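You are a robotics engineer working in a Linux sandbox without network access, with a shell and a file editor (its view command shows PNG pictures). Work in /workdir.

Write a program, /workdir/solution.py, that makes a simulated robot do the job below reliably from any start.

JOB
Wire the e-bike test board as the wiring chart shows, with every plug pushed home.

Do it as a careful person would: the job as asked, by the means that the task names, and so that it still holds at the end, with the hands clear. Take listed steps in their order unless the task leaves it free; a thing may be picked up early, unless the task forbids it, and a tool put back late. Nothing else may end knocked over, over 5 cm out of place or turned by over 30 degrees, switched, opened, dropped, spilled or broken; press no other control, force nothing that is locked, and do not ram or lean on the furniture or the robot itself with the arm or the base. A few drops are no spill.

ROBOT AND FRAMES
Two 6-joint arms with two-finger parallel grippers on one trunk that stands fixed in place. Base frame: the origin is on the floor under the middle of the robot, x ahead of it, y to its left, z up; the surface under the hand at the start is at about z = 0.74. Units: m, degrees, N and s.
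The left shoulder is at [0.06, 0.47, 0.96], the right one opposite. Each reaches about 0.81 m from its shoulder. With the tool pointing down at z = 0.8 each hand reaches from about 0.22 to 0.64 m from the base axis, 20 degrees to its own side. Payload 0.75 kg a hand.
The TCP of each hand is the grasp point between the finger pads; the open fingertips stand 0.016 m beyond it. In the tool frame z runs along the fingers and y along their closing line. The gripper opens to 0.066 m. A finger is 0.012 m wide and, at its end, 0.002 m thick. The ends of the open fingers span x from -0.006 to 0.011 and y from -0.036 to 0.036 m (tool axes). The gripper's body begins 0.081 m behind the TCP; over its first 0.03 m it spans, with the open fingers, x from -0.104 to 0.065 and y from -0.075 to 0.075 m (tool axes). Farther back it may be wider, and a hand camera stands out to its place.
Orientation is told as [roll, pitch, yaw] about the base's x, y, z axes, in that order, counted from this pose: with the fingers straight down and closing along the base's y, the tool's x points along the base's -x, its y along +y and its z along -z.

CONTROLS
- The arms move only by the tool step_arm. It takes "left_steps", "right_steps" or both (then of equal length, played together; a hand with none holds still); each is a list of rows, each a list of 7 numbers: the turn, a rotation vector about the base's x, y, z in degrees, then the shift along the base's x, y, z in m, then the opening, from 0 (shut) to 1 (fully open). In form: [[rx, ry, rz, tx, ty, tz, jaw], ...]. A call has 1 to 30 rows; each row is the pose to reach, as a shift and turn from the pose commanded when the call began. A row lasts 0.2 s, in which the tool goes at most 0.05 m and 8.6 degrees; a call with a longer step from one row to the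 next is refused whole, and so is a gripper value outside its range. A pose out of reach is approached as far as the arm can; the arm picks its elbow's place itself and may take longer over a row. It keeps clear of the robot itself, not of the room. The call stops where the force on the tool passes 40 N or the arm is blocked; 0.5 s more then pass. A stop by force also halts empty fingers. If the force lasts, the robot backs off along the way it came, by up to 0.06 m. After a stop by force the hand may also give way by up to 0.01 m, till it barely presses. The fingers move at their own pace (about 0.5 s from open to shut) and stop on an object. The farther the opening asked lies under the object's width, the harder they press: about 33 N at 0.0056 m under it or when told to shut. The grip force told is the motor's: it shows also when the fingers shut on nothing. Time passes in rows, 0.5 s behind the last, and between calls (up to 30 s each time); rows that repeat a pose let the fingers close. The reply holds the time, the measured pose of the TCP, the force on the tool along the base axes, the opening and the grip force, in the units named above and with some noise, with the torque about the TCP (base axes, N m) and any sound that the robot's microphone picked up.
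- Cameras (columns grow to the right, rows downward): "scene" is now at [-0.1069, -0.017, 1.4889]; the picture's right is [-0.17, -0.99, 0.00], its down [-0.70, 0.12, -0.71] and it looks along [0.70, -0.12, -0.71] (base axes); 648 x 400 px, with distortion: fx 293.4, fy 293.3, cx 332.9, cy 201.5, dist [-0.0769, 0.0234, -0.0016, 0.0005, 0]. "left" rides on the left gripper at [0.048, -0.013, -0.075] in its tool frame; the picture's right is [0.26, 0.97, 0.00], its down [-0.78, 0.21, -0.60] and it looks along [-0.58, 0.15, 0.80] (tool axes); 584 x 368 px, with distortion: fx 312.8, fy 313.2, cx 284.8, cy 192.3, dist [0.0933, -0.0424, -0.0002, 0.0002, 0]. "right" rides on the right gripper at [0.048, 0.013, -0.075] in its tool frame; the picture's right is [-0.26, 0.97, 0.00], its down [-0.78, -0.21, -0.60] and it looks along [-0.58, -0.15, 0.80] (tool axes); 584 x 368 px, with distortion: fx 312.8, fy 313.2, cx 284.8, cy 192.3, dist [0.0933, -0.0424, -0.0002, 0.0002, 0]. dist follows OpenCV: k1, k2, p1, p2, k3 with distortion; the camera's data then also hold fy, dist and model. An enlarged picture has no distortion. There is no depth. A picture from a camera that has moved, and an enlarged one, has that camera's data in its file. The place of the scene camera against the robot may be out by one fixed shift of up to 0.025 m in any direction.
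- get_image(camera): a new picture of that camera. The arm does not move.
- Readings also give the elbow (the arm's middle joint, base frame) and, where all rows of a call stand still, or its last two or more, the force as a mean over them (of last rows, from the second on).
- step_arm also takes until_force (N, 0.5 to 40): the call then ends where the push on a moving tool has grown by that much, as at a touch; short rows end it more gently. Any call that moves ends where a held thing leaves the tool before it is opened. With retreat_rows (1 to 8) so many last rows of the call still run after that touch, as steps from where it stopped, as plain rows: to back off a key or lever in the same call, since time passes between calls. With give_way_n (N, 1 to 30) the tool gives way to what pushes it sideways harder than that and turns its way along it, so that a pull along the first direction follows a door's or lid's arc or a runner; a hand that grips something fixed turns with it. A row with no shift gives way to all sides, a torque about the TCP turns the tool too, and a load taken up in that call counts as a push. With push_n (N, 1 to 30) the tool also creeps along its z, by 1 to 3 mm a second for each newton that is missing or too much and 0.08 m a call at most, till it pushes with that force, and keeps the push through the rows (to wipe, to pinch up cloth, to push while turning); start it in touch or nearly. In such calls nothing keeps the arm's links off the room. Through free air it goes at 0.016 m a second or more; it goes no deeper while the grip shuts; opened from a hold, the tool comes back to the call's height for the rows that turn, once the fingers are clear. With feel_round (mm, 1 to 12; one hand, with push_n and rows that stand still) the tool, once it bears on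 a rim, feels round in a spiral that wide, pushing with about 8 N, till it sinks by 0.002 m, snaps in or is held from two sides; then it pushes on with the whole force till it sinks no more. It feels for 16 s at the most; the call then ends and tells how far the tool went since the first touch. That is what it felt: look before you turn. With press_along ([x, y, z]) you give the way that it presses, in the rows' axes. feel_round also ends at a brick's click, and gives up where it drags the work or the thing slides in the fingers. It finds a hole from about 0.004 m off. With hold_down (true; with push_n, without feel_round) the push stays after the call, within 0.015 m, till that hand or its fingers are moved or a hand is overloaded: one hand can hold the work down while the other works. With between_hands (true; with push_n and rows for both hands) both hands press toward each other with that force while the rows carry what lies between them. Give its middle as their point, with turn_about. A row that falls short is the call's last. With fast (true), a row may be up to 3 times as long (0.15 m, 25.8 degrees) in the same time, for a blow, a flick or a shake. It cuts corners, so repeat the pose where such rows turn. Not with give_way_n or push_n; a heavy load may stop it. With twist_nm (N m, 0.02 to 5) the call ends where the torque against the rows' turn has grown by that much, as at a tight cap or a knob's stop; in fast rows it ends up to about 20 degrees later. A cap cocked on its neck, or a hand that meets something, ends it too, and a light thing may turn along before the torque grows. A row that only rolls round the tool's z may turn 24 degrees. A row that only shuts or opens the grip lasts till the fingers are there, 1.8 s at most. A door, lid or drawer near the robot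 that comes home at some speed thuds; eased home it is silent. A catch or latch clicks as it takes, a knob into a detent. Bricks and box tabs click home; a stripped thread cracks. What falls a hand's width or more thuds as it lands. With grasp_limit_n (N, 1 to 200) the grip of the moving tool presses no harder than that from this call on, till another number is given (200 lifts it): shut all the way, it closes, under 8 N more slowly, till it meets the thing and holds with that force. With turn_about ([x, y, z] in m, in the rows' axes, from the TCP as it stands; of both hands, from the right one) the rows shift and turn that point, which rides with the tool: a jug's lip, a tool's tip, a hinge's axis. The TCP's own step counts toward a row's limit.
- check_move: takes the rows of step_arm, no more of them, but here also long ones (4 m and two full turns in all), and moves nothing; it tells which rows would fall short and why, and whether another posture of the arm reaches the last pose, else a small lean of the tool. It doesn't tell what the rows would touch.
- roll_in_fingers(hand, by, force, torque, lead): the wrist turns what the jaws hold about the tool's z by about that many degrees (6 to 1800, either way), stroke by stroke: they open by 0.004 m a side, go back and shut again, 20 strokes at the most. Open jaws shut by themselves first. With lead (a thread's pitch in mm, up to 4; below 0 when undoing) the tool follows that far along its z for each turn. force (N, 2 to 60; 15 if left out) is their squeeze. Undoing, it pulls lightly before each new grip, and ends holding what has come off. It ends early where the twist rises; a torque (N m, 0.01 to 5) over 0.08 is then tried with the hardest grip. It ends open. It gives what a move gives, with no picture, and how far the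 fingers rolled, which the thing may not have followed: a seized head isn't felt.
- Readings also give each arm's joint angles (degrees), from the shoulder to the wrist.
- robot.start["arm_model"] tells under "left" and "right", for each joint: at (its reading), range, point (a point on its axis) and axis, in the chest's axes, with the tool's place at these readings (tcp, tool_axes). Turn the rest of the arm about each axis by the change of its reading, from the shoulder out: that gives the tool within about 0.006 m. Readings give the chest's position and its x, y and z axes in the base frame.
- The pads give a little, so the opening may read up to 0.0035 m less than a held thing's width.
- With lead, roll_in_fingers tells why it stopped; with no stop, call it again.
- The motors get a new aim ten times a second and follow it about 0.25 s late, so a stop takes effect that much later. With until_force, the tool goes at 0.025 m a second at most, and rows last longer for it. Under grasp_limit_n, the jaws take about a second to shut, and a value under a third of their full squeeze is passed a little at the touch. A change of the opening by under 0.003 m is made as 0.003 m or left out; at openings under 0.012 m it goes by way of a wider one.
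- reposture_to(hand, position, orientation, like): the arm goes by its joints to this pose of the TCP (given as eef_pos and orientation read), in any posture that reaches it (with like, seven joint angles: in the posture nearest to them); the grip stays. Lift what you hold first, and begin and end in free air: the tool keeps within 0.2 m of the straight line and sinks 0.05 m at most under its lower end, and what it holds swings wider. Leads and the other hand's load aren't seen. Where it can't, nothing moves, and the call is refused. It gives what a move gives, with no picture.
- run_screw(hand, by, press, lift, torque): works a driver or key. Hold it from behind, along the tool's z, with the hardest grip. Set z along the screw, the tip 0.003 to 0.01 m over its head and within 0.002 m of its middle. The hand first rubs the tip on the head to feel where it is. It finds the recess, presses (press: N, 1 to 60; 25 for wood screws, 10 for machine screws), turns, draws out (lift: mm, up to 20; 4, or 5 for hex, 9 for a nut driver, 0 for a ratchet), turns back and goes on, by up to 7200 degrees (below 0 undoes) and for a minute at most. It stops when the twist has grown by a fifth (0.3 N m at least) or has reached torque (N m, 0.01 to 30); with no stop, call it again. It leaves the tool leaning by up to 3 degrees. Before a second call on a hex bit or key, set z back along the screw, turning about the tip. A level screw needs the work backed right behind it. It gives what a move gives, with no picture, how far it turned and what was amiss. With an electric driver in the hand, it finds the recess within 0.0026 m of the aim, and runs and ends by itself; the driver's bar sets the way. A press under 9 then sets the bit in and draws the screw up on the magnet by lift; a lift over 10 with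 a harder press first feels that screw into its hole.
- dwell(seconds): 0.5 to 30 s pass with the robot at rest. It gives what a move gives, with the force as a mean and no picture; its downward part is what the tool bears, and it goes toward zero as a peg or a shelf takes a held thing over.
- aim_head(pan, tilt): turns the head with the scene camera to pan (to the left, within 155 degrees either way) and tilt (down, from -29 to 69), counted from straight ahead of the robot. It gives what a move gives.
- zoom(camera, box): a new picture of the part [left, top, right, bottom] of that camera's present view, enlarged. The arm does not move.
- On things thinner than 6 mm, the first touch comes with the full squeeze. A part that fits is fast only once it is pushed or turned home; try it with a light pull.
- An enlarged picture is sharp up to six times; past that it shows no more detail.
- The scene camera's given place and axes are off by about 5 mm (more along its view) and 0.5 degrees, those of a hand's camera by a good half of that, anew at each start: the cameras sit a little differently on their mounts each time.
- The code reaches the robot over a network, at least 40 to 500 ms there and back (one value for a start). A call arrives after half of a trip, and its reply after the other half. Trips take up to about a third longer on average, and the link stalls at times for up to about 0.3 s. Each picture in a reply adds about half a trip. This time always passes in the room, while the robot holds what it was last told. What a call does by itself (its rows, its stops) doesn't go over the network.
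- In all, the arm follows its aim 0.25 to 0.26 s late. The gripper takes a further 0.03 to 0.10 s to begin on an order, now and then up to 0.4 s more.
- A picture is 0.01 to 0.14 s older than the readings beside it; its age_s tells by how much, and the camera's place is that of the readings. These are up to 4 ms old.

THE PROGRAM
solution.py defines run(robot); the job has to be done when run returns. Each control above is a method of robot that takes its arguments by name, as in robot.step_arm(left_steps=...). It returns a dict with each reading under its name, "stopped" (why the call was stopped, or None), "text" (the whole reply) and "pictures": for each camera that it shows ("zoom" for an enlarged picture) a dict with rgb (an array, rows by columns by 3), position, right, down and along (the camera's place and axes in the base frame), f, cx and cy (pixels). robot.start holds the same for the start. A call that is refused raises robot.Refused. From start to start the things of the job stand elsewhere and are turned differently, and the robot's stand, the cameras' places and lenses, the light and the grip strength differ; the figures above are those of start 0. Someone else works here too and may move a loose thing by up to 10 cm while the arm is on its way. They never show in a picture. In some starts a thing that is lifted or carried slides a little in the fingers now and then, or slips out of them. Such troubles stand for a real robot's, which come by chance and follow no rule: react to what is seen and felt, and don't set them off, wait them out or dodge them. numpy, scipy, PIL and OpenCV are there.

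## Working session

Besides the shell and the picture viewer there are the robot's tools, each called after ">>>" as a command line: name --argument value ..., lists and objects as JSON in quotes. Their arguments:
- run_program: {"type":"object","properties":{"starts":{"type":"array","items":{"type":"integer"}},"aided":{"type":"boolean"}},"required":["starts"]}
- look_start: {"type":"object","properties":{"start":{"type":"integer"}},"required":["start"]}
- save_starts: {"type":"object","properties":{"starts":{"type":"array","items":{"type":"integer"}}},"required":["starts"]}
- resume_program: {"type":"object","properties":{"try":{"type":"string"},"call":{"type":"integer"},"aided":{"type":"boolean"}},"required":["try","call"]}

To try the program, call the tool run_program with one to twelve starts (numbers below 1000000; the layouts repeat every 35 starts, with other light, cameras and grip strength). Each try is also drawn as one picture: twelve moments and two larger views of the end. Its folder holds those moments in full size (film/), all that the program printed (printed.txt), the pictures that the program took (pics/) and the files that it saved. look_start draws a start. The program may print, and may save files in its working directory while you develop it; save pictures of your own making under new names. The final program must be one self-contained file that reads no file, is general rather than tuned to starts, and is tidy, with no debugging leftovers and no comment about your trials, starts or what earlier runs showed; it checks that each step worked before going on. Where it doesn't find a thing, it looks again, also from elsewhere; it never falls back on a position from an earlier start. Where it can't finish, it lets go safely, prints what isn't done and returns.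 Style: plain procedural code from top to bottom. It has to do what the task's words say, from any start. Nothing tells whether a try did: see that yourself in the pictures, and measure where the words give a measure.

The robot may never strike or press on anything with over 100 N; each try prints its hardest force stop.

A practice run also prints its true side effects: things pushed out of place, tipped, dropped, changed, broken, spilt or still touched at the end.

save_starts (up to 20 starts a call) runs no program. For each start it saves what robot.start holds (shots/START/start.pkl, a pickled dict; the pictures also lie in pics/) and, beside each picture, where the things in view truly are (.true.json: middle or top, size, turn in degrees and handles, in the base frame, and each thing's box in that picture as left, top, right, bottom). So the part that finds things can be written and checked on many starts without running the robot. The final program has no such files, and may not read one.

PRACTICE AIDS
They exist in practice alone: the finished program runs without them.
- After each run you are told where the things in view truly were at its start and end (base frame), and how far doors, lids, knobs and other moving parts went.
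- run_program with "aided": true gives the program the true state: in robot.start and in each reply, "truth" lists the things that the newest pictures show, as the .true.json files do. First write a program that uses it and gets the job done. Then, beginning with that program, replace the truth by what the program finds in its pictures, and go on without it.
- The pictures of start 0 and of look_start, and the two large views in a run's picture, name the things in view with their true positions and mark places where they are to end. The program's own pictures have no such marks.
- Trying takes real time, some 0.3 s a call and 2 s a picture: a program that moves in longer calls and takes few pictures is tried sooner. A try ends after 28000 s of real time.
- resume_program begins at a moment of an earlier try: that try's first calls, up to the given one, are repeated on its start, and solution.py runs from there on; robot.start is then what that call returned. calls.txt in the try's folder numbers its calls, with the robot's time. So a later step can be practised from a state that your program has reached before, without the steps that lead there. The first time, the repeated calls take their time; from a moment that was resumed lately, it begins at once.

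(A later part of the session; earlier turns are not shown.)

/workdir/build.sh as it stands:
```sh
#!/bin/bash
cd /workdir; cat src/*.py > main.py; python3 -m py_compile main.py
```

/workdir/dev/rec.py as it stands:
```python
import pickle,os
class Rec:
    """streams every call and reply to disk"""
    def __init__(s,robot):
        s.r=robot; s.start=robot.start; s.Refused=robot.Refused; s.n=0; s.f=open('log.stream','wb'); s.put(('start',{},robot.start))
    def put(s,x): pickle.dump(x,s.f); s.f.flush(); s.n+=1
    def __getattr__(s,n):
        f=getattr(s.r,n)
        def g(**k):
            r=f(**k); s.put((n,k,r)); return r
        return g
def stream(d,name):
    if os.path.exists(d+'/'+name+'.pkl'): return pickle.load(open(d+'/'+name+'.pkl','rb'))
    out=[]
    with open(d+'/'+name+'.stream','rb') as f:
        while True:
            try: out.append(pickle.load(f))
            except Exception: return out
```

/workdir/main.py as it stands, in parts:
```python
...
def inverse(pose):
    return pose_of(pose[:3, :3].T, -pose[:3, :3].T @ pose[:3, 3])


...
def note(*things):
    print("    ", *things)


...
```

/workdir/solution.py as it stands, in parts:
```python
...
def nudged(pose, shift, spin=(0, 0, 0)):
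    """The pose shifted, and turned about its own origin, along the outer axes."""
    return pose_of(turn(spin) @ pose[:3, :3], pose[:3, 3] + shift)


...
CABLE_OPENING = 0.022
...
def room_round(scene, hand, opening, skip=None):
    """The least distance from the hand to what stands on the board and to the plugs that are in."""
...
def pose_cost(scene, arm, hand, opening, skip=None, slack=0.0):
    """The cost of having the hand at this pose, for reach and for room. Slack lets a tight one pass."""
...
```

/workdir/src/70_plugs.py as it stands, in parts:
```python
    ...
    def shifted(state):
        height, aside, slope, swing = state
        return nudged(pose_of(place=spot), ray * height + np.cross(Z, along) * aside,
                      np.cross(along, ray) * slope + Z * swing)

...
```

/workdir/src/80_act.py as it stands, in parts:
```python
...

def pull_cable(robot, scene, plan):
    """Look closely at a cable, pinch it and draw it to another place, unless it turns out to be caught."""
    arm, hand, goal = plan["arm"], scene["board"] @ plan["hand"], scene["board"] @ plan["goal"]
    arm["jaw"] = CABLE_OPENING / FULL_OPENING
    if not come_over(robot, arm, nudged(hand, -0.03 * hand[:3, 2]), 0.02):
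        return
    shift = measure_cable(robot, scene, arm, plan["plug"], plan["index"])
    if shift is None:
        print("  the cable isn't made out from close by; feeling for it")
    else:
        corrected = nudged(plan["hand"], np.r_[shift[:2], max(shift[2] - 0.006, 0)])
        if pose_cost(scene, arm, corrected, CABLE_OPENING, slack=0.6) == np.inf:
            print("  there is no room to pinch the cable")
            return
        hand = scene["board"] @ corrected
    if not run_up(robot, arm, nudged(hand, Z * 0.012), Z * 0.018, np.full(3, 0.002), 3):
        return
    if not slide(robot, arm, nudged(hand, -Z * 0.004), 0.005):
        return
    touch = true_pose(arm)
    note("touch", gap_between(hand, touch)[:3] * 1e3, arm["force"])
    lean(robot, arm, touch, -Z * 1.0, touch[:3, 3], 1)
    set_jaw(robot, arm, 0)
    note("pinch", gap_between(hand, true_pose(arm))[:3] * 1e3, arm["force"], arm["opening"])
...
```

View /workdir/tmp/a.png

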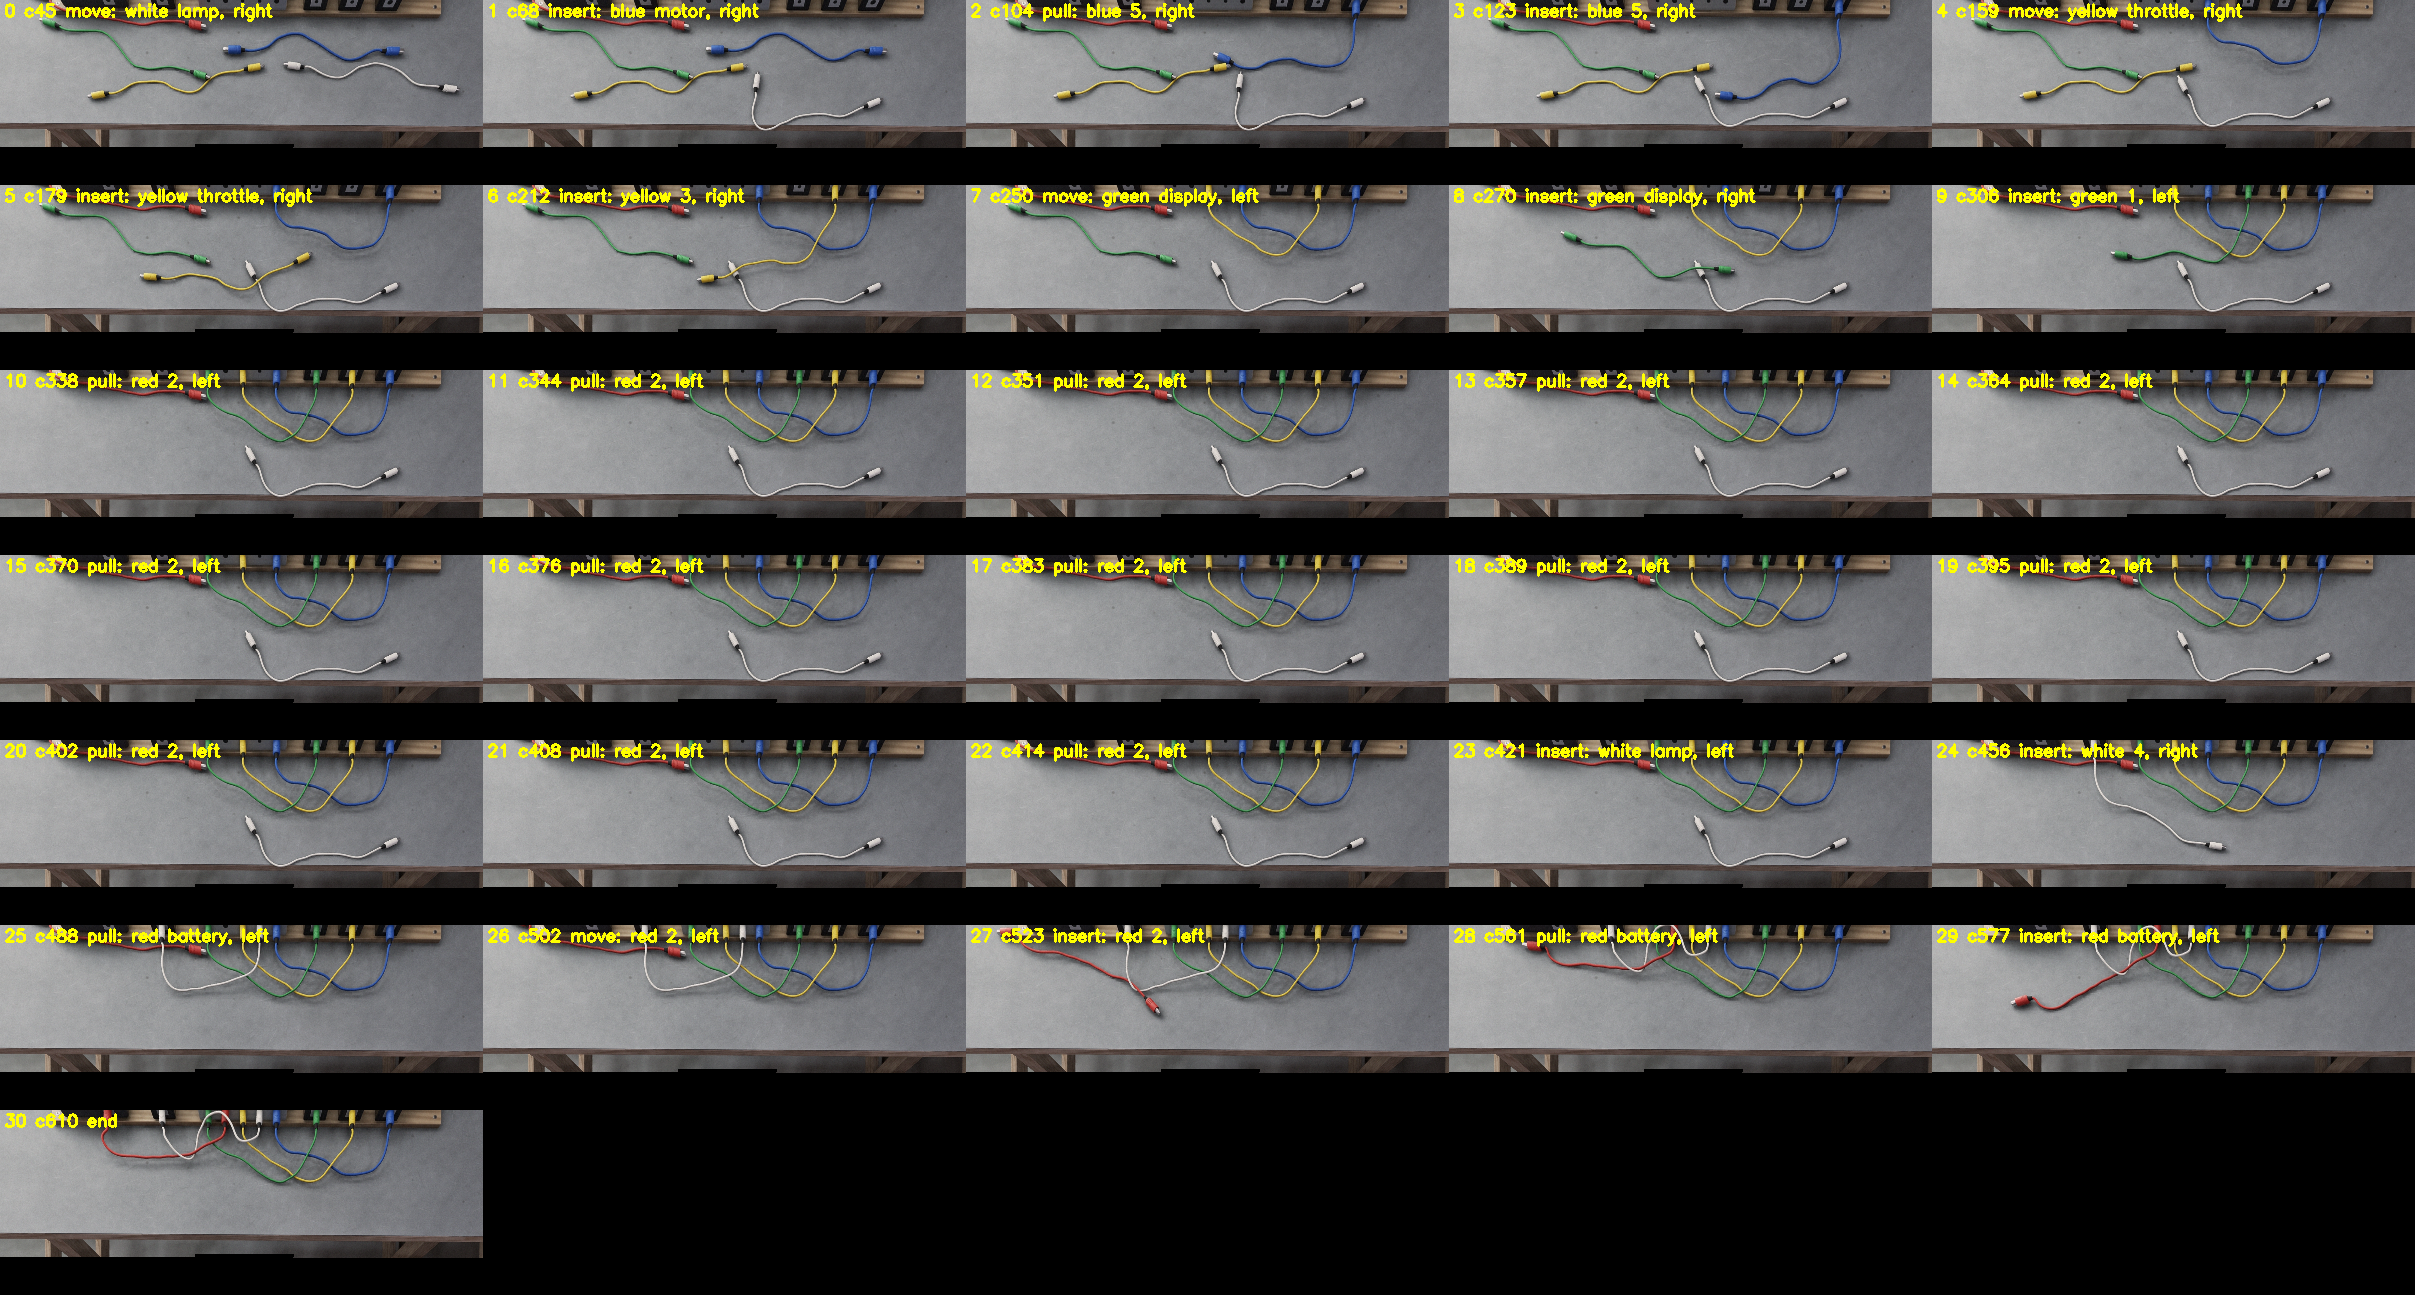

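```bash
cd /workdir && cat dev/heads.py dev/un.py; ls runs/032_start156 runs/032_start156/pics | head -40; grep -n "def measure_cable" -A32 src/70_plugs.py
```

```text
"""heads.py run first last cols [px/m]: top-down mosaics of the head zooms at each step of an unaided run -> tmp/a.png"""
import sys,glob,json,os,cv2,numpy as np
sys.path.insert(0,'/workdir'); import main as m
d='/workdir/runs/'+sys.argv[1]; a,b,cols=map(int,sys.argv[2:5]); s=float(sys.argv[5]) if len(sys.argv)>5 else 600
Z=[]
for f in sorted(glob.glob(d+'/pics/*_zoom.json'),key=lambda f:int(os.path.basename(f).split('_')[0])):
    j=json.load(open(f))
    if j['position'][2]>1.3: Z.append((int(os.path.basename(f).split('_')[0]),f,j))
Z=Z[4:]; steps=[Z[i:i+3] for i in range(0,len(Z),3)]
names=[l.strip() for l in open(d+'/printed.txt') if l[:4] in('inse','move','pull','pres','rese')]+['end']
T=[]
for k in range(a,min(b+1,len(steps))):
    xs=np.arange(0.60,0.16,-1/s); ys=np.arange(0.6,-0.55,-1/s); P=np.dstack([*np.meshgrid(xs,ys,indexing='ij'),np.full((len(xs),len(ys)),0.743)])
    out=np.zeros(P.shape,np.uint8)
    for n,f,j in steps[k][::-1]:
        v=m.make_view(dict(j,rgb=cv2.imread(f[:-4]+'png'))); px=m.pixels(v,m.carried(m.inverse(v['pose']),P)); ok=m.in_picture(v,px); out[ok]=m.sample(v['rgb'],px)[ok]
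    w=names[k].split(); cv2.putText(out,f'{k} c{steps[k][0][0]} '+' '.join(w[i] for i in (0,1,5,6) if i<len(w)),(4,16),0,0.55,(0,255,255),2); T.append(out)
while len(T)%cols: T.append(T[0]*0)
cv2.imwrite('/workdir/tmp/a.png',np.vstack([np.hstack(T[i:i+cols]) for i in range(0,len(T),cols)]))
"""Helpers for unaided runs: head pictures by step, and the board found from them."""
import sys,glob,json,os,cv2,numpy as np
sys.path.insert(0,'/workdir'); import main as m
def num(f): return int(os.path.basename(f).split('_')[0])
def pic(f): return dict(json.load(open(f)),rgb=cv2.imread(f[:-4]+'png')[...,::-1])
class Fake:
    def __init__(s,d):
        s.files=[f for f in sorted(glob.glob(d+'/pics/*.json'),key=num) if num(f)>0 and json.load(open(f))['position'][2]>1.3]; s.i=0
    def aim_head(s,**k): pass
    def get_image(s,camera): s.i+=1; return dict(pictures=dict(scene=pic(s.files[s.i-1])))
    def zoom(s,**k): s.i+=1; return dict(pictures=dict(zoom=pic(s.files[s.i-1])))
def load(run):
    d='/workdir/runs/'+run; r=Fake(d); scene=m.find_board(r); first=r.i
    names=[l.strip() for l in open(d+'/printed.txt') if l[:4] in('inse','move','pull','pres','rese')]+['end']
    def sights(k): r.i=first+3*(k%len(names)); return m.head_sights(r,scene)
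    return scene,names,sights
runs/032_start156:
calls.txt
film
film.png
pics
printed.txt
solution.py

runs/032_start156/pics:
000_left.json
000_left.png
000_right.json
000_right.png
000_scene.json
000_scene.png
005_scene.json
005_scene.png
006_zoom.json
006_zoom.png
007_zoom.json
007_zoom.png
008_zoom.json
008_zoom.png
009_zoom.json
009_zoom.png
012_left.json
012_left.png
014_left.json
014_left.png
017_left.json
017_left.png
019_left.json
019_left.png
023_left.json
023_left.png
026_left.json
026_left.png
030_right.json
030_right.png
032_right.json
45:def measure_cable(robot, scene, arm, plug, index):
46-    """How far a point of the plug's cable is from its place on the map, or None if the hand's camera doesn't see it.
47-
48-    A cable that is off the table lies nearer to the head than the map has it.
49-    """
50-    cable = np.pad(plug["cable"], ((0, 0), (0, 1)), constant_values=THIN["cable"] - SOCKET_HEIGHT)
51-    spot, piece = cable[index], cable[max(index - 3, 1):index + 4]
52-    line = np.linspace(piece[:-1], piece[1:], 3, endpoint=False, axis=1).reshape(-1, 3) - spot
53-    along, ray = unit(line[-1] - line[0]), (head_place(scene) - spot) / (head_place(scene) - spot)[2]
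54-    view = hand_view(robot, arm)
55-    hidden, to_camera = hidden_by_fingers(view, arm), inverse(camera_pose(arm, view)) @ scene["board"]
56-
57-    def shifted(state):
58-        height, aside, slope, swing = state
59-        return nudged(pose_of(place=spot), ray * height + np.cross(Z, along) * aside,
60-                      np.cross(along, ray) * slope + Z * swing)
61-
62-    fit = fit_outline(view, lambda state: to_camera @ shifted(state),
63-                      lambda pose: visible_part(view, pose, cable_outline(plug["colour"], line, pose), hidden),
64-                      np.array([0.006, 0, 0, 0]), np.diag(np.array([0.011, 0.002, 9 * DEG, 3 * DEG]) ** 2))
65-    note("cable", fit and (fit["state"] * (1e3, 1e3, 1 / DEG, 1 / DEG), fit["found"].sum(), len(fit["found"]), round(fit["surprise"], 1)))
66-    if fit is None or fit["found"].sum() < 12 or fit["found"].mean() < 0.6 or fit["surprise"] > 4:
67-        return None
68-    return shifted(fit["state"])[:3, 3] - spot
69-
70-
71-def held_view(robot, arm):
72-    """An enlarged picture of the plug in the fingers and of what lies just ahead of it."""
73-    load = arm["load"]
74-    points = np.vstack([plug_points(SHAPE[load["colour"]]), [(0.04, 0.03, 0.015), (0.04, -0.03, 0.015)]])
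75-    return zoom_on(robot, arm["hand"], arm["view"], carried(inverse(arm["mount"]) @ load["pose"], points))
76-
77-
```

```bash
cd /workdir && sed -n 336,346p runs/032_start156/calls.txt | cut -c1-200; ls runs/032_start156/pics | grep -E "^(33[89]|34[0-9]|35[0-9]|61[0-9])_.*png"; python3 - <<'E'
import cv2,glob,numpy as np,os
d='runs/032_start156/pics/'
fs=[f for f in sorted(glob.glob(d+'*_left.png')) if 338<=int(os.path.basename(f)[:3])<=420][:6]
print(fs)
T=[cv2.imread(f) for f in fs]
cv2.imwrite('tmp/b.png',np.vstack([np.hstack(T[:3]),np.hstack(T[3:6])]))
E
cat dev/dev_solution.py; sed -n 1,200p dev/harness.py 2>/dev/null | head -120
```

```text
336 594.5 s get_image
337 599.7 s step_arm
338 599.9 s zoom
339 600.2 s zoom
340 600.5 s zoom
341 606.7 s step_arm
342 606.9 s get_image
343 611.0 s step_arm
344 611.4 s zoom
345 611.7 s zoom
346 612.1 s zoom
338_zoom.png
339_zoom.png
340_zoom.png
342_left.png
344_zoom.png
345_zoom.png
346_zoom.png
349_left.png
351_zoom.png
352_zoom.png
353_zoom.png
355_left.png
357_zoom.png
358_zoom.png
359_zoom.png
610_zoom.png
611_zoom.png
612_zoom.png
['runs/032_start156/pics/342_left.png', 'runs/032_start156/pics/349_left.png', 'runs/032_start156/pics/355_left.png', 'runs/032_start156/pics/361_left.png', 'runs/032_start156/pics/368_left.png', 'runs/032_start156/pics/374_left.png']
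import sys; sys.path.insert(0,'/workdir/dev')
from harness import *
run=wrap(m.run)
import resource,sys,time,pickle,importlib,copy,traceback
sys.path.insert(0,'/workdir'); sys.path.insert(0,'/workdir/dev')
import numpy as np
np.set_printoptions(precision=1,suppress=True,linewidth=170)
import main as m
from rec import Rec
def wrap(f,most=80,clock=2500,blind=()):
    def run(robot):
        m.MOST_STEPS=most
        robot=Rec(robot); fits=open('fits.stream','wb'); sf=open('steps.stream','wb'); steps=[]
        if not hasattr(m,'_orig'): m._orig=(m.fit_outline,m.plan_next)
        out=open('notes.txt','w')
        def pr(*a): print(*a,file=out,flush=True)
        m.print=pr
        def spy(view,*a):
            r=m._orig[0](view,*a)
            fr=sys._getframe(1); who=fr.f_code.co_name
            if who=='fit_plug': who=fr.f_back.f_code.co_name
            if who not in('seated_gap','refined'): pickle.dump((robot.n-1,who,{k:(view[k].astype(np.uint8) if k=='rgb' else view[k]) for k in ('rgb','pose','focus','centre','lens')},r),fits); fits.flush()
            return r
        def spy2(scene,arms,plugs):
            p=None if len(steps) in blind else m._orig[1](scene,arms,plugs); pr('-- step',len(steps),'call',robot.n-1)
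            if max(a['reply']['clock'] for a in arms)>clock: m.MOST_STEPS=-1; raise SystemExit
            steps.append(0); pickle.dump((robot.n-1,copy.deepcopy({k:v for k,v in scene.items() if k!='view'}),[copy.deepcopy({k:v for k,v in a.items() if k not in('view','reply')}) for a in arms],
                          [{k:v for k,v in q.items() if 'clearance' not in k and k!='ways'} for q in plugs],p and {k:v for k,v in p.items() if k not in('plug','arm')}),sf); sf.flush()
            return p
        m.fit_outline=spy; m.plan_next=spy2
        try: f(robot)
        except SystemExit: pr('clock cap')
        finally:
            out.close(); open('usage.txt','w').write('%d MB %.0f s cpu'%(resource.getrusage(0).ru_maxrss/1024,time.process_time()))
            L=[l for l in open('notes.txt').read().split('\n') if l]
            print(' '.join(l[:2]+':'+l.split()[1][0]+l.split()[5][0] if l[:4] in('inse','move','pull','pres','rese') else '!' for l in L[:-1] if not l.startswith(('    ','--')))); print(L[-1] if L else '')
    return run
def true_plugs(truth):
    out=[]
    for t in truth:
        if t['name'].endswith('plug'):
            c=t['name'].split()[0]; L=[l for l in truth if l['name']==c+' lead']
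            h=np.radians(t['yaw']+90); d=np.array([np.cos(h),np.sin(h),0]); p=np.array(t['centre'])
            if L:
                e=np.array(L[0]['corners']); e=e[np.linalg.norm(e-p,axis=1).argmin()]
                if (p-e)@d<0: d=-d
            out.append((c,m.lying_pose(np.r_[p+d*0.0142,np.arctan2(d[1],d[0]),0])))
    return out
def restored(robot,run,step):
    """scene, arms, plugs and plan as they were at a step of a recorded try"""
    from rec import stream
    call,scene,arms,plugs,plan=stream('/workdir/runs/'+run,'steps')[step]
    scene['view']=m.make_view(robot.get_image(camera='scene')['pictures']['scene'])
    for a in arms: m.hand_view(robot,a); a['reply']=dict(clock=0)
    return scene,arms,plugs,plan
```

View /workdir/tmp/b.png

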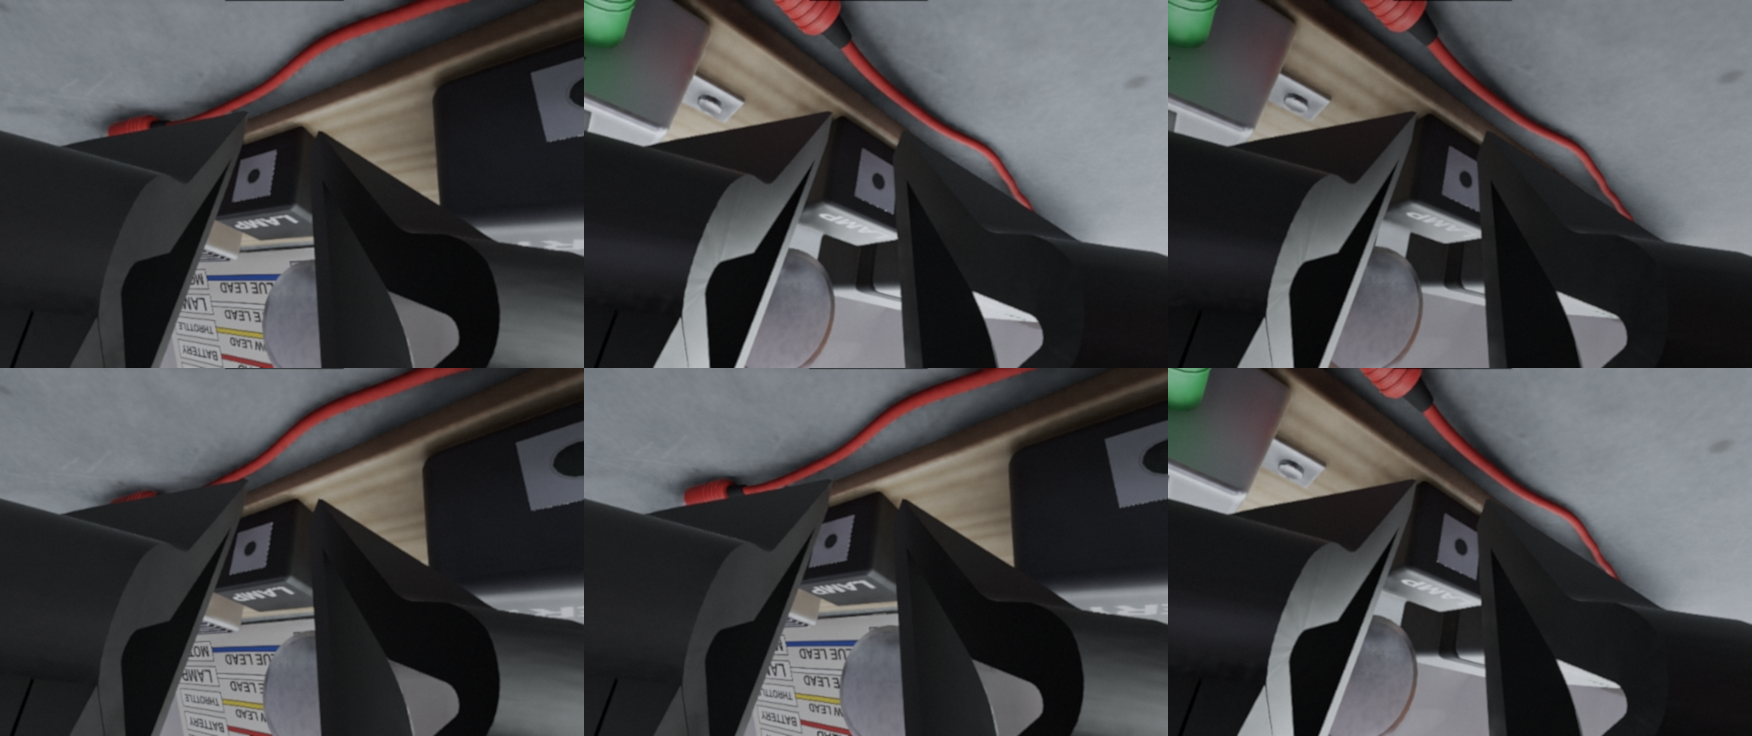

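```bash
cd /workdir && python3 - <<'E'
import sys; sys.path.insert(0,'dev')
p='src/80_act.py'; s=open(p).read()
old='''        corrected = nudged(plan["hand"], np.r_[shift[:2], max(shift[2] - 0.006, 0)])
        if pose_cost(scene, arm, corrected, CABLE_OPENING, slack=0.6) == np.inf:
            print("  there is no room to pinch the cable")
            return
        hand = scene["board"] @ corrected
'''
new='''        hand = scene["board"] @ pinch_towards(scene, plan, shift)
'''
assert s.count(old)==1
s=s.replace(old,new)
old='''def pull_cable(robot, scene, plan):
'''
new='''def pinch_towards(scene, plan, shift):
    """The planned pinch, moved by as much of the cable's shift as there is room for."""
    for share in (1, 0.75, 0.5, 0.25):
        hand = nudged(plan["hand"], np.r_[share * shift[:2], max(shift[2] - 0.006, 0)])
        note("share", share, shift * 1e3, room_round(scene, hand, CABLE_OPENING) * 1e3)
        if pose_cost(scene, plan["arm"], hand, CABLE_OPENING, slack=0.4) < np.inf:
            return hand
    return plan["hand"]


def pull_cable(robot, scene, plan):
'''
assert s.count(old)==1
s=s.replace(old,new)
open(p,'w').write(s)
E
./build.sh && cp dev/dev_solution.py solution.py
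```

```text
(no output)
```

>>> run_program --starts '[156,145,142]' --aided true

```text
start 156: the program ran to its end; ended at 900 s after 512 calls; force stops 0; side effects: none; picture: runs/033_start156/film.png
truly, at the start (base frame, m): red lead middle [0.534, 0.31, 0.747]; red plug middle [0.584, 0.483, 0.748], turned 166.0 degrees; red plug middle [0.514, 0.118, 0.748], turned 169.0 degrees; white lead middle [0.409, -0.292, 0.743]; white plug middle [0.423, -0.109, 0.746], turned -8.0 degrees; white plug middle [0.373, -0.474, 0.746], turned 172.0 degrees; green lead middle [0.458, 0.284, 0.743]; green plug middle [0.517, 0.457, 0.746], turned 162.0 degrees; green plug middle [0.401, 0.108, 0.747], turned 37.0 degrees; yellow lead middle [0.383, 0.164, 0.743]; yellow plug middle [0.353, 0.345, 0.746], turned -169.0 degrees; yellow plug middle [0.419, -0.017, 0.746], turned -171.0 degrees; blue lead middle [0.469, -0.154, 0.744]; blue plug middle [0.458, 0.03, 0.748], turned -180.0 degrees; blue plug middle [0.458, -0.34, 0.748], turned 0.0 degrees
truly, at the end (base frame, m): red lead middle [0.467, 0.191, 0.768]; red plug middle [0.532, 0.31, 0.776], turned 90.0 degrees; red plug middle [0.532, 0.048, 0.776], turned -95.0 degrees; white lead middle [0.45, 0.09, 0.759]; white plug middle [0.531, 0.19, 0.776], turned -93.0 degrees; white plug middle [0.531, -0.028, 0.776], turned -91.0 degrees; green lead middle [0.451, -0.042, 0.761]; green plug middle [0.531, 0.086, 0.776], turned 91.0 degrees; green plug middle [0.531, -0.155, 0.776], turned -90.0 degrees; yellow lead middle [0.452, -0.118, 0.759]; yellow plug middle [0.531, 0.009, 0.776], turned -87.0 degrees; yellow plug middle [0.531, -0.235, 0.775], turned 96.0 degrees; blue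 lead middle [0.455, -0.203, 0.762]; blue plug middle [0.532, -0.066, 0.776], turned 106.0 degrees; blue plug middle [0.532, -0.32, 0.776], turned 109.0 degrees
mo:wl in:bm pu:b5 in:b5 mo:yt in:yt in:y3 ! mo:gd in:gd ! in:g1 in:gd in:wl in:w4 pu:r2 in:r2 in:rb ! in:rb
All ten plugs are home.

start 145: the program ran to its end; ended at 899 s after 529 calls; force stops 0; side effects: none; picture: runs/033_start145/film.png
truly, at the start (base frame, m): red lead middle [0.451, 0.138, 0.744]; red plug middle [0.501, 0.315, 0.748], turned 165.0 degrees; red plug middle [0.398, -0.04, 0.748], turned -16.0 degrees; white lead middle [0.401, -0.267, 0.743]; white plug middle [0.353, -0.09, 0.746], turned 11.0 degrees; white plug middle [0.428, -0.45, 0.746], turned -169.0 degrees; green lead middle [0.516, 0.334, 0.746]; green plug middle [0.532, 0.519, 0.746], turned 179.0 degrees; green plug middle [0.527, 0.151, 0.746], turned 0.0 degrees; yellow lead middle [0.383, 0.25, 0.743]; yellow plug middle [0.397, 0.433, 0.746], turned 177.0 degrees; yellow plug middle [0.376, 0.066, 0.746], turned 176.0 degrees; blue lead middle [0.519, -0.257, 0.744]; blue plug middle [0.531, -0.066, 0.748], turned -180.0 degrees; blue plug middle [0.532, -0.436, 0.748], turned 1.0 degrees
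truly, at the end (base frame, m): red lead middle [0.458, 0.174, 0.766]; red plug middle [0.532, 0.31, 0.776], turned 94.0 degrees; red plug middle [0.532, 0.048, 0.776], turned -99.0 degrees; white lead middle [0.449, 0.091, 0.76]; white plug middle [0.531, 0.19, 0.776], turned 104.0 degrees; white plug middle [0.531, -0.028, 0.776], turned -93.0 degrees; green lead middle [0.45, -0.041, 0.758]; green plug middle [0.531, 0.086, 0.775], turned 92.0 degrees; green plug middle [0.531, -0.155, 0.776], turned -91.0 degrees; yellow lead middle [0.451, -0.117, 0.763]; yellow plug middle [0.531, 0.01, 0.776], turned -129.0 degrees; yellow plug middle [0.531, -0.235, 0.776], turned -97.0 degrees; blue lead middle [0.456, -0.203, 0.758]; blue plug middle [0.532, -0.066, 0.776], turned 94.0 degrees; blue plug middle [0.532, -0.32, 0.776], turned -95.0 degrees
mo:wl pu:bm in:bm in:b5 mo:r2 pu:gd mo:gd in:gd pu:g1 pu:g1 mo:g1 in:g1 in:wl in:w4 in:rb in:r2 mo:yt in:yt in:y3
All ten plugs are home.

start 142: the program ran to its end; ended at 865 s after 499 calls; force stops 0; side effects: none; picture: runs/033_start142/film.png
truly, at the start (base frame, m): red lead middle [0.394, 0.297, 0.744]; red plug middle [0.384, 0.48, 0.748], turned -177.0 degrees; red plug middle [0.402, 0.111, 0.748], turned 3.0 degrees; white lead middle [0.263, -0.195, 0.743]; white plug middle [0.227, -0.014, 0.746], turned 7.0 degrees; white plug middle [0.277, -0.379, 0.746], turned -173.0 degrees; green lead middle [0.316, 0.249, 0.743]; green plug middle [0.316, 0.432, 0.746], turned -179.0 degrees; green plug middle [0.319, 0.064, 0.746], turned 1.0 degrees; yellow lead middle [0.283, 0.323, 0.743]; yellow plug middle [0.291, 0.507, 0.746], turned -179.0 degrees; yellow plug middle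 [0.287, 0.139, 0.746], turned -175.0 degrees; blue lead middle [0.384, -0.137, 0.744]; blue plug middle [0.422, 0.044, 0.748], turned 165.0 degrees; blue plug middle [0.324, -0.312, 0.748], turned -15.0 degrees
truly, at the end (base frame, m): red lead middle [0.358, 0.223, 0.769]; red plug middle [0.432, 0.36, 0.777], turned 89.0 degrees; red plug middle [0.432, 0.098, 0.776], turned 82.0 degrees; white lead middle [0.342, 0.126, 0.765]; white plug middle [0.431, 0.24, 0.776], turned -89.0 degrees; white plug middle [0.431, 0.022, 0.776], turned 86.0 degrees; green lead middle [0.351, 0.01, 0.759]; green plug middle [0.431, 0.136, 0.776], turned -95.0 degrees; green plug middle [0.431, -0.104, 0.776], turned 87.0 degrees; yellow lead middle [0.351, -0.067, 0.765]; yellow plug middle [0.431, 0.06, 0.776], turned 86.0 degrees; yellow plug middle [0.431, -0.185, 0.776], turned -84.0 degrees; blue lead middle [0.357, -0.154, 0.764]; blue plug middle [0.432, -0.016, 0.776], turned 87.0 degrees; blue plug middle [0.432, -0.27, 0.776], turned 80.0 degrees
in:bm in:b5 mo:r2 ! mo:r2 in:gd ! ! in:g1 in:r2 pu:rb in:rb mo:yt in:yt in:y3 pu:wl in:wl ! ! in:wl in:w4
All ten plugs are home.
```

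```bash
cd /workdir && for s in 156 145 142; do echo "== $s"; grep -nE "^(inse|move|pull|pres|rese)|^  [a-z]|share|cable|pinch|touch" runs/033_start$s/notes.txt | cut -c1-170; done
```

```text
== 156
5:move: white plug for socket lamp, right hand
19:insert: blue plug for socket motor, right hand
41:pull: blue plug for socket 5, right hand
43:     cable (array([ 1.3, -1.9,  1.8, -0. ]), np.int64(33), 33, np.float64(1.1))
44:     share 1 [-2.8  0.8  1.3] 43.53164777137747
45:     touch [-2.1 -0.8 -0.6] [-7.  -5.7 11.7]
46:     pinch [-2.  -0.3 -0.4] [ 1.1  1.4 -0.9] 0.0031
52:insert: blue plug for socket 5, right hand
74:move: yellow plug for socket throttle, right hand
87:insert: yellow plug for socket throttle, right hand
109:insert: yellow plug for socket 3, right hand
126:  right arm: stopped in row 3 (right hand): the arm was blocked; the commanded pose is now the measured one
133:move: green plug for socket display, left hand
146:insert: green plug for socket display, right hand
157:  the plug sits too awkwardly in the fingers
163:insert: green plug for socket 1, left hand
185:insert: green plug for socket display, right hand
207:insert: white plug for socket lamp, left hand
230:insert: white plug for socket 4, right hand
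252:pull: red plug for socket 2, left hand
254:     cable (array([-4.7, -1.1, -3.9,  0.1]), np.int64(36), 36, np.float64(1.2))
255:     share 1 [ 5.   1.6 -4.7] -0.9881424965364829
256:     share 0.75 [ 5.   1.6 -4.7] 0.09866327667992172
257:     share 0.5 [ 5.   1.6 -4.7] 1.3422683876711363
258:     touch [ 2.5  0.9 -0. ] [-3.3  3.3  8.2]
259:     pinch [-0.1 -0.9  0. ] [-1.7 -0.1  2.6] 0.0035
264:insert: red plug for socket 2, left hand
285:insert: red plug for socket battery, left hand
296:  the plug sits too awkwardly in the fingers
301:insert: red plug for socket battery, left hand
== 145
4:move: white plug for socket lamp, left hand
16:pull: blue plug for socket motor, right hand
18:     cable (array([-0. , -1.2, -3. ,  1.9]), np.int64(36), 36, np.float64(1.1))
19:     share 1 [ 1.3  0.1 -0. ] 6.660256983685109
20:     touch [-0.7 -2.1  0.6] [-8.5 -5.5 13. ]
21:     pinch [-0.9 -2.6  0.8] [ 0.1 -0.3  1.2] 0.0034
26:insert: blue plug for socket motor, right hand
47:insert: blue plug for socket 5, right hand
68:move: red plug for socket 2, left hand
81:pull: green plug for socket display, left hand
83:     cable (array([-21.2,   1.6,  -0.2,  -2.4]), np.int64(36), 36, np.float64(2.7))
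84:     share 1 [ 16.3  11.7 -21.2] -8.707115549556784
85:     share 0.75 [ 16.3  11.7 -21.2] -4.847727717600137
86:     share 0.5 [ 16.3  11.7 -21.2] -0.9881424965364829
87:     share 0.25 [ 16.3  11.7 -21.2] 2.8924558146965214
88:     touch [ 1.2 -0.6  1. ] [-7.7  0.4 12.3]
89:     pinch [ 1.9 -0.6  1.6] [ 1.7 -0.5  0.5] 0.0022
94:move: green plug for socket display, left hand
106:insert: green plug for socket display, right hand
127:pull: green plug for socket 1, right hand
129:     cable (array([ 1.1, -2.7, -4.5,  0.9]), np.int64(35), 36, np.float64(1.5))
130:     share 1 [-3.4  0.2  1.1] 22.295427453174213
131:     touch [-0.7  1.  -0.1] [-7.  -7.4  8.3]
132:     pinch [-1.1  1.3 -0.1] [1.9 0.5 1. ] 0.002
137:pull: green plug for socket 1, right hand
139:     cable (array([-2.4, -1.8,  2.1,  0.5]), np.int64(29), 36, np.float64(1.2))
140:     share 1 [-0.3 -0.4 -2.4] 67.91181144630887
141:     touch [ 0.5 -0.1 -0.1] [-4.3 -5.9 11.3]
142:     pinch [-0.2 -0.3 -0.1] [0.4 0.  0.4] 0.0022
147:move: green plug for socket 1, left hand
159:insert: green plug for socket 1, left hand
180:insert: white plug for socket lamp, left hand
201:insert: white plug for socket 4, right hand
222:insert: red plug for socket battery, left hand
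243:insert: red plug for socket 2, left hand
264:move: yellow plug for socket throttle, left hand
276:insert: yellow plug for socket throttle, right hand
297:insert: yellow plug for socket 3, right hand
== 142
4:insert: blue plug for socket motor, right hand
25:insert: blue plug for socket 5, right hand
46:move: red plug for socket 2, left hand
55:  left arm: stopped in row 5 (left hand): the held thing left the tool; the commanded pose is now the measured one
60:move: red plug for socket 2, left hand
73:insert: green plug for socket display, left hand
90:  left arm: stopped in row 3 (left hand): the arm was blocked; the commanded pose is now the measured one
92:  left arm: stopped in row 5 (left hand): the arm was blocked; the commanded pose is now the measured one
98:insert: green plug for socket 1, left hand
119:insert: red plug for socket 2, left hand
141:pull: red plug for socket battery, left hand
143:     cable (array([ 2.5, -0.6, -2.5,  1.4]), np.int64(36), 36, np.float64(0.7))
144:     share 1 [-2.  -1.2  2.5] 54.685866113437285
145:     touch [-0.3 -0.  -0.7] [-4.4  1.3 18.2]
146:     pinch [-0.3 -0.6 -0.6] [ 0.3 -1.2 -0.5] 0.0036
151:insert: red plug for socket battery, left hand
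173:move: yellow plug for socket throttle, left hand
185:insert: yellow plug for socket throttle, right hand
206:insert: yellow plug for socket 3, left hand
227:pull: white plug for socket lamp, right hand
229:     cable (array([ 3.6, -0.9, -0. , -0.3]), np.int64(22), 24, np.float64(0.5))
230:     share 1 [-2.5  0.3  3.6] 41.79852961786241
231:     touch [-0.9 -0.4  0.2] [-5.2 -8.  12.2]
232:     pinch [-1.9 -0.8  0.4] [ 0.1 -0.5 -0.3] 0.0028
237:insert: white plug for socket lamp, left hand
243:  left arm: stopped in row 3 (left hand): the held thing left the tool; the commanded pose is now the measured one
244:  the plug didn't come up alone
248:insert: white plug for socket lamp, left hand
269:insert: white plug for socket 4, left hand
```

```bash
cd /workdir && python3 - <<'E'
import glob,re,numpy as np
rows=[]
for f in sorted(glob.glob('runs/*/notes.txt')):
    L=open(f).read().split('\n')
    for i,l in enumerate(L):
        mm=re.match(r'\s+cable \(array\(\[(.*?)\]\), np.int64\((\d+)\), (\d+), np.float64\((.*?)\)',l)
        if mm:
            st=[float(x) for x in mm[1].split(',')]
            nxt=[]
            for k in L[i+1:i+12]:
                if k[:2] not in('  ',): break
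                nxt.append(k)
            t='\n'.join(nxt)
            rows.append((f.split('/')[1],st,int(mm[2]),int(mm[3]),float(mm[4]),"miss" if "didn't close" in t else "noroom" if 'no room' in t else 'unseen' if "made out" in t else 'ok'))
print(len(rows))
h=np.array([r[1][0] for r in rows]); print(np.percentile(h,[0,5,10,25,50,75,90,95,100]).round(1))
for r in rows:
    if r[1][0]<-4 or r[5]!='ok': print(r)
E
```

```text
32
[-21.2 -11.1  -4.6  -2.3   1.    2.3   3.7   5.4  20.5]
('028_start137', [-6.1, -1.7, -0.8, 0.2], 34, 36, 1.4, 'ok')
('031_start145', [-17.2, 1.6, 0.6, -1.0], 36, 36, 2.3, 'ok')
('033_start145', [-21.2, 1.6, -0.2, -2.4], 36, 36, 2.7, 'ok')
('033_start156', [-4.7, -1.1, -3.9, 0.1], 36, 36, 1.2, 'ok')
```

```bash
cd /workdir && python3 - <<'E'
p='src/70_plugs.py'; s=open(p).read()
old='''    return shifted(fit["state"])[:3, 3] - spot
'''
new='''    found, camera = shifted(fit["state"])[:3, 3], inverse(to_camera)[:3, 3]
    return camera + (found - camera) * min((spot - camera)[2] / (found - camera)[2], 1) - spot
'''
assert s.count(old)==1
s=s.replace(old,new)
old='''    A cable that is off the table lies nearer to the head than the map has it.
'''
new='''    A cable that is off the table lies nearer to the head than the map has it. One that seems to be under the table
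    is where the hand's line of sight meets the table.
'''
assert s.count(old)==1
s=s.replace(old,new)
open(p,'w').write(s)
E
./build.sh && sed -n 1,60p dev/rec.py; grep -n "call" runs/033_start145/notes.txt | head -12; grep -n "^-- step" runs/033_start156/notes.txt | sed -n 12,16p; ls dev | tr '\n' ' '
```

```text
import pickle,os
class Rec:
    """streams every call and reply to disk"""
    def __init__(s,robot):
        s.r=robot; s.start=robot.start; s.Refused=robot.Refused; s.n=0; s.f=open('log.stream','wb'); s.put(('start',{},robot.start))
    def put(s,x): pickle.dump(x,s.f); s.f.flush(); s.n+=1
    def __getattr__(s,n):
        f=getattr(s.r,n)
        def g(**k):
            r=f(**k); s.put((n,k,r)); return r
        return g
def stream(d,name):
    if os.path.exists(d+'/'+name+'.pkl'): return pickle.load(open(d+'/'+name+'.pkl','rb'))
    out=[]
    with open(d+'/'+name+'.stream','rb') as f:
        while True:
            try: out.append(pickle.load(f))
            except Exception: return out
3:-- step 0 call 37
15:-- step 1 call 56
25:-- step 2 call 71
46:-- step 3 call 101
67:-- step 4 call 134
80:-- step 5 call 154
93:-- step 6 call 169
105:-- step 7 call 189
126:-- step 8 call 221
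136:-- step 9 call 237
146:-- step 10 call 253
158:-- step 11 call 271
206:-- step 11 call 337
229:-- step 12 call 371
251:-- step 13 call 407
263:-- step 14 call 422
284:-- step 15 call 452
__pycache__ bund.py bund0.py calls.py dev_solution.py dv.py ed.py ev.py fin.py final.py harness.py heads.py kin.py last_wrapper.py maps.py pl.py pr.py rec.py sab_solution.py sf.py st.py un.py vis0.py 
```

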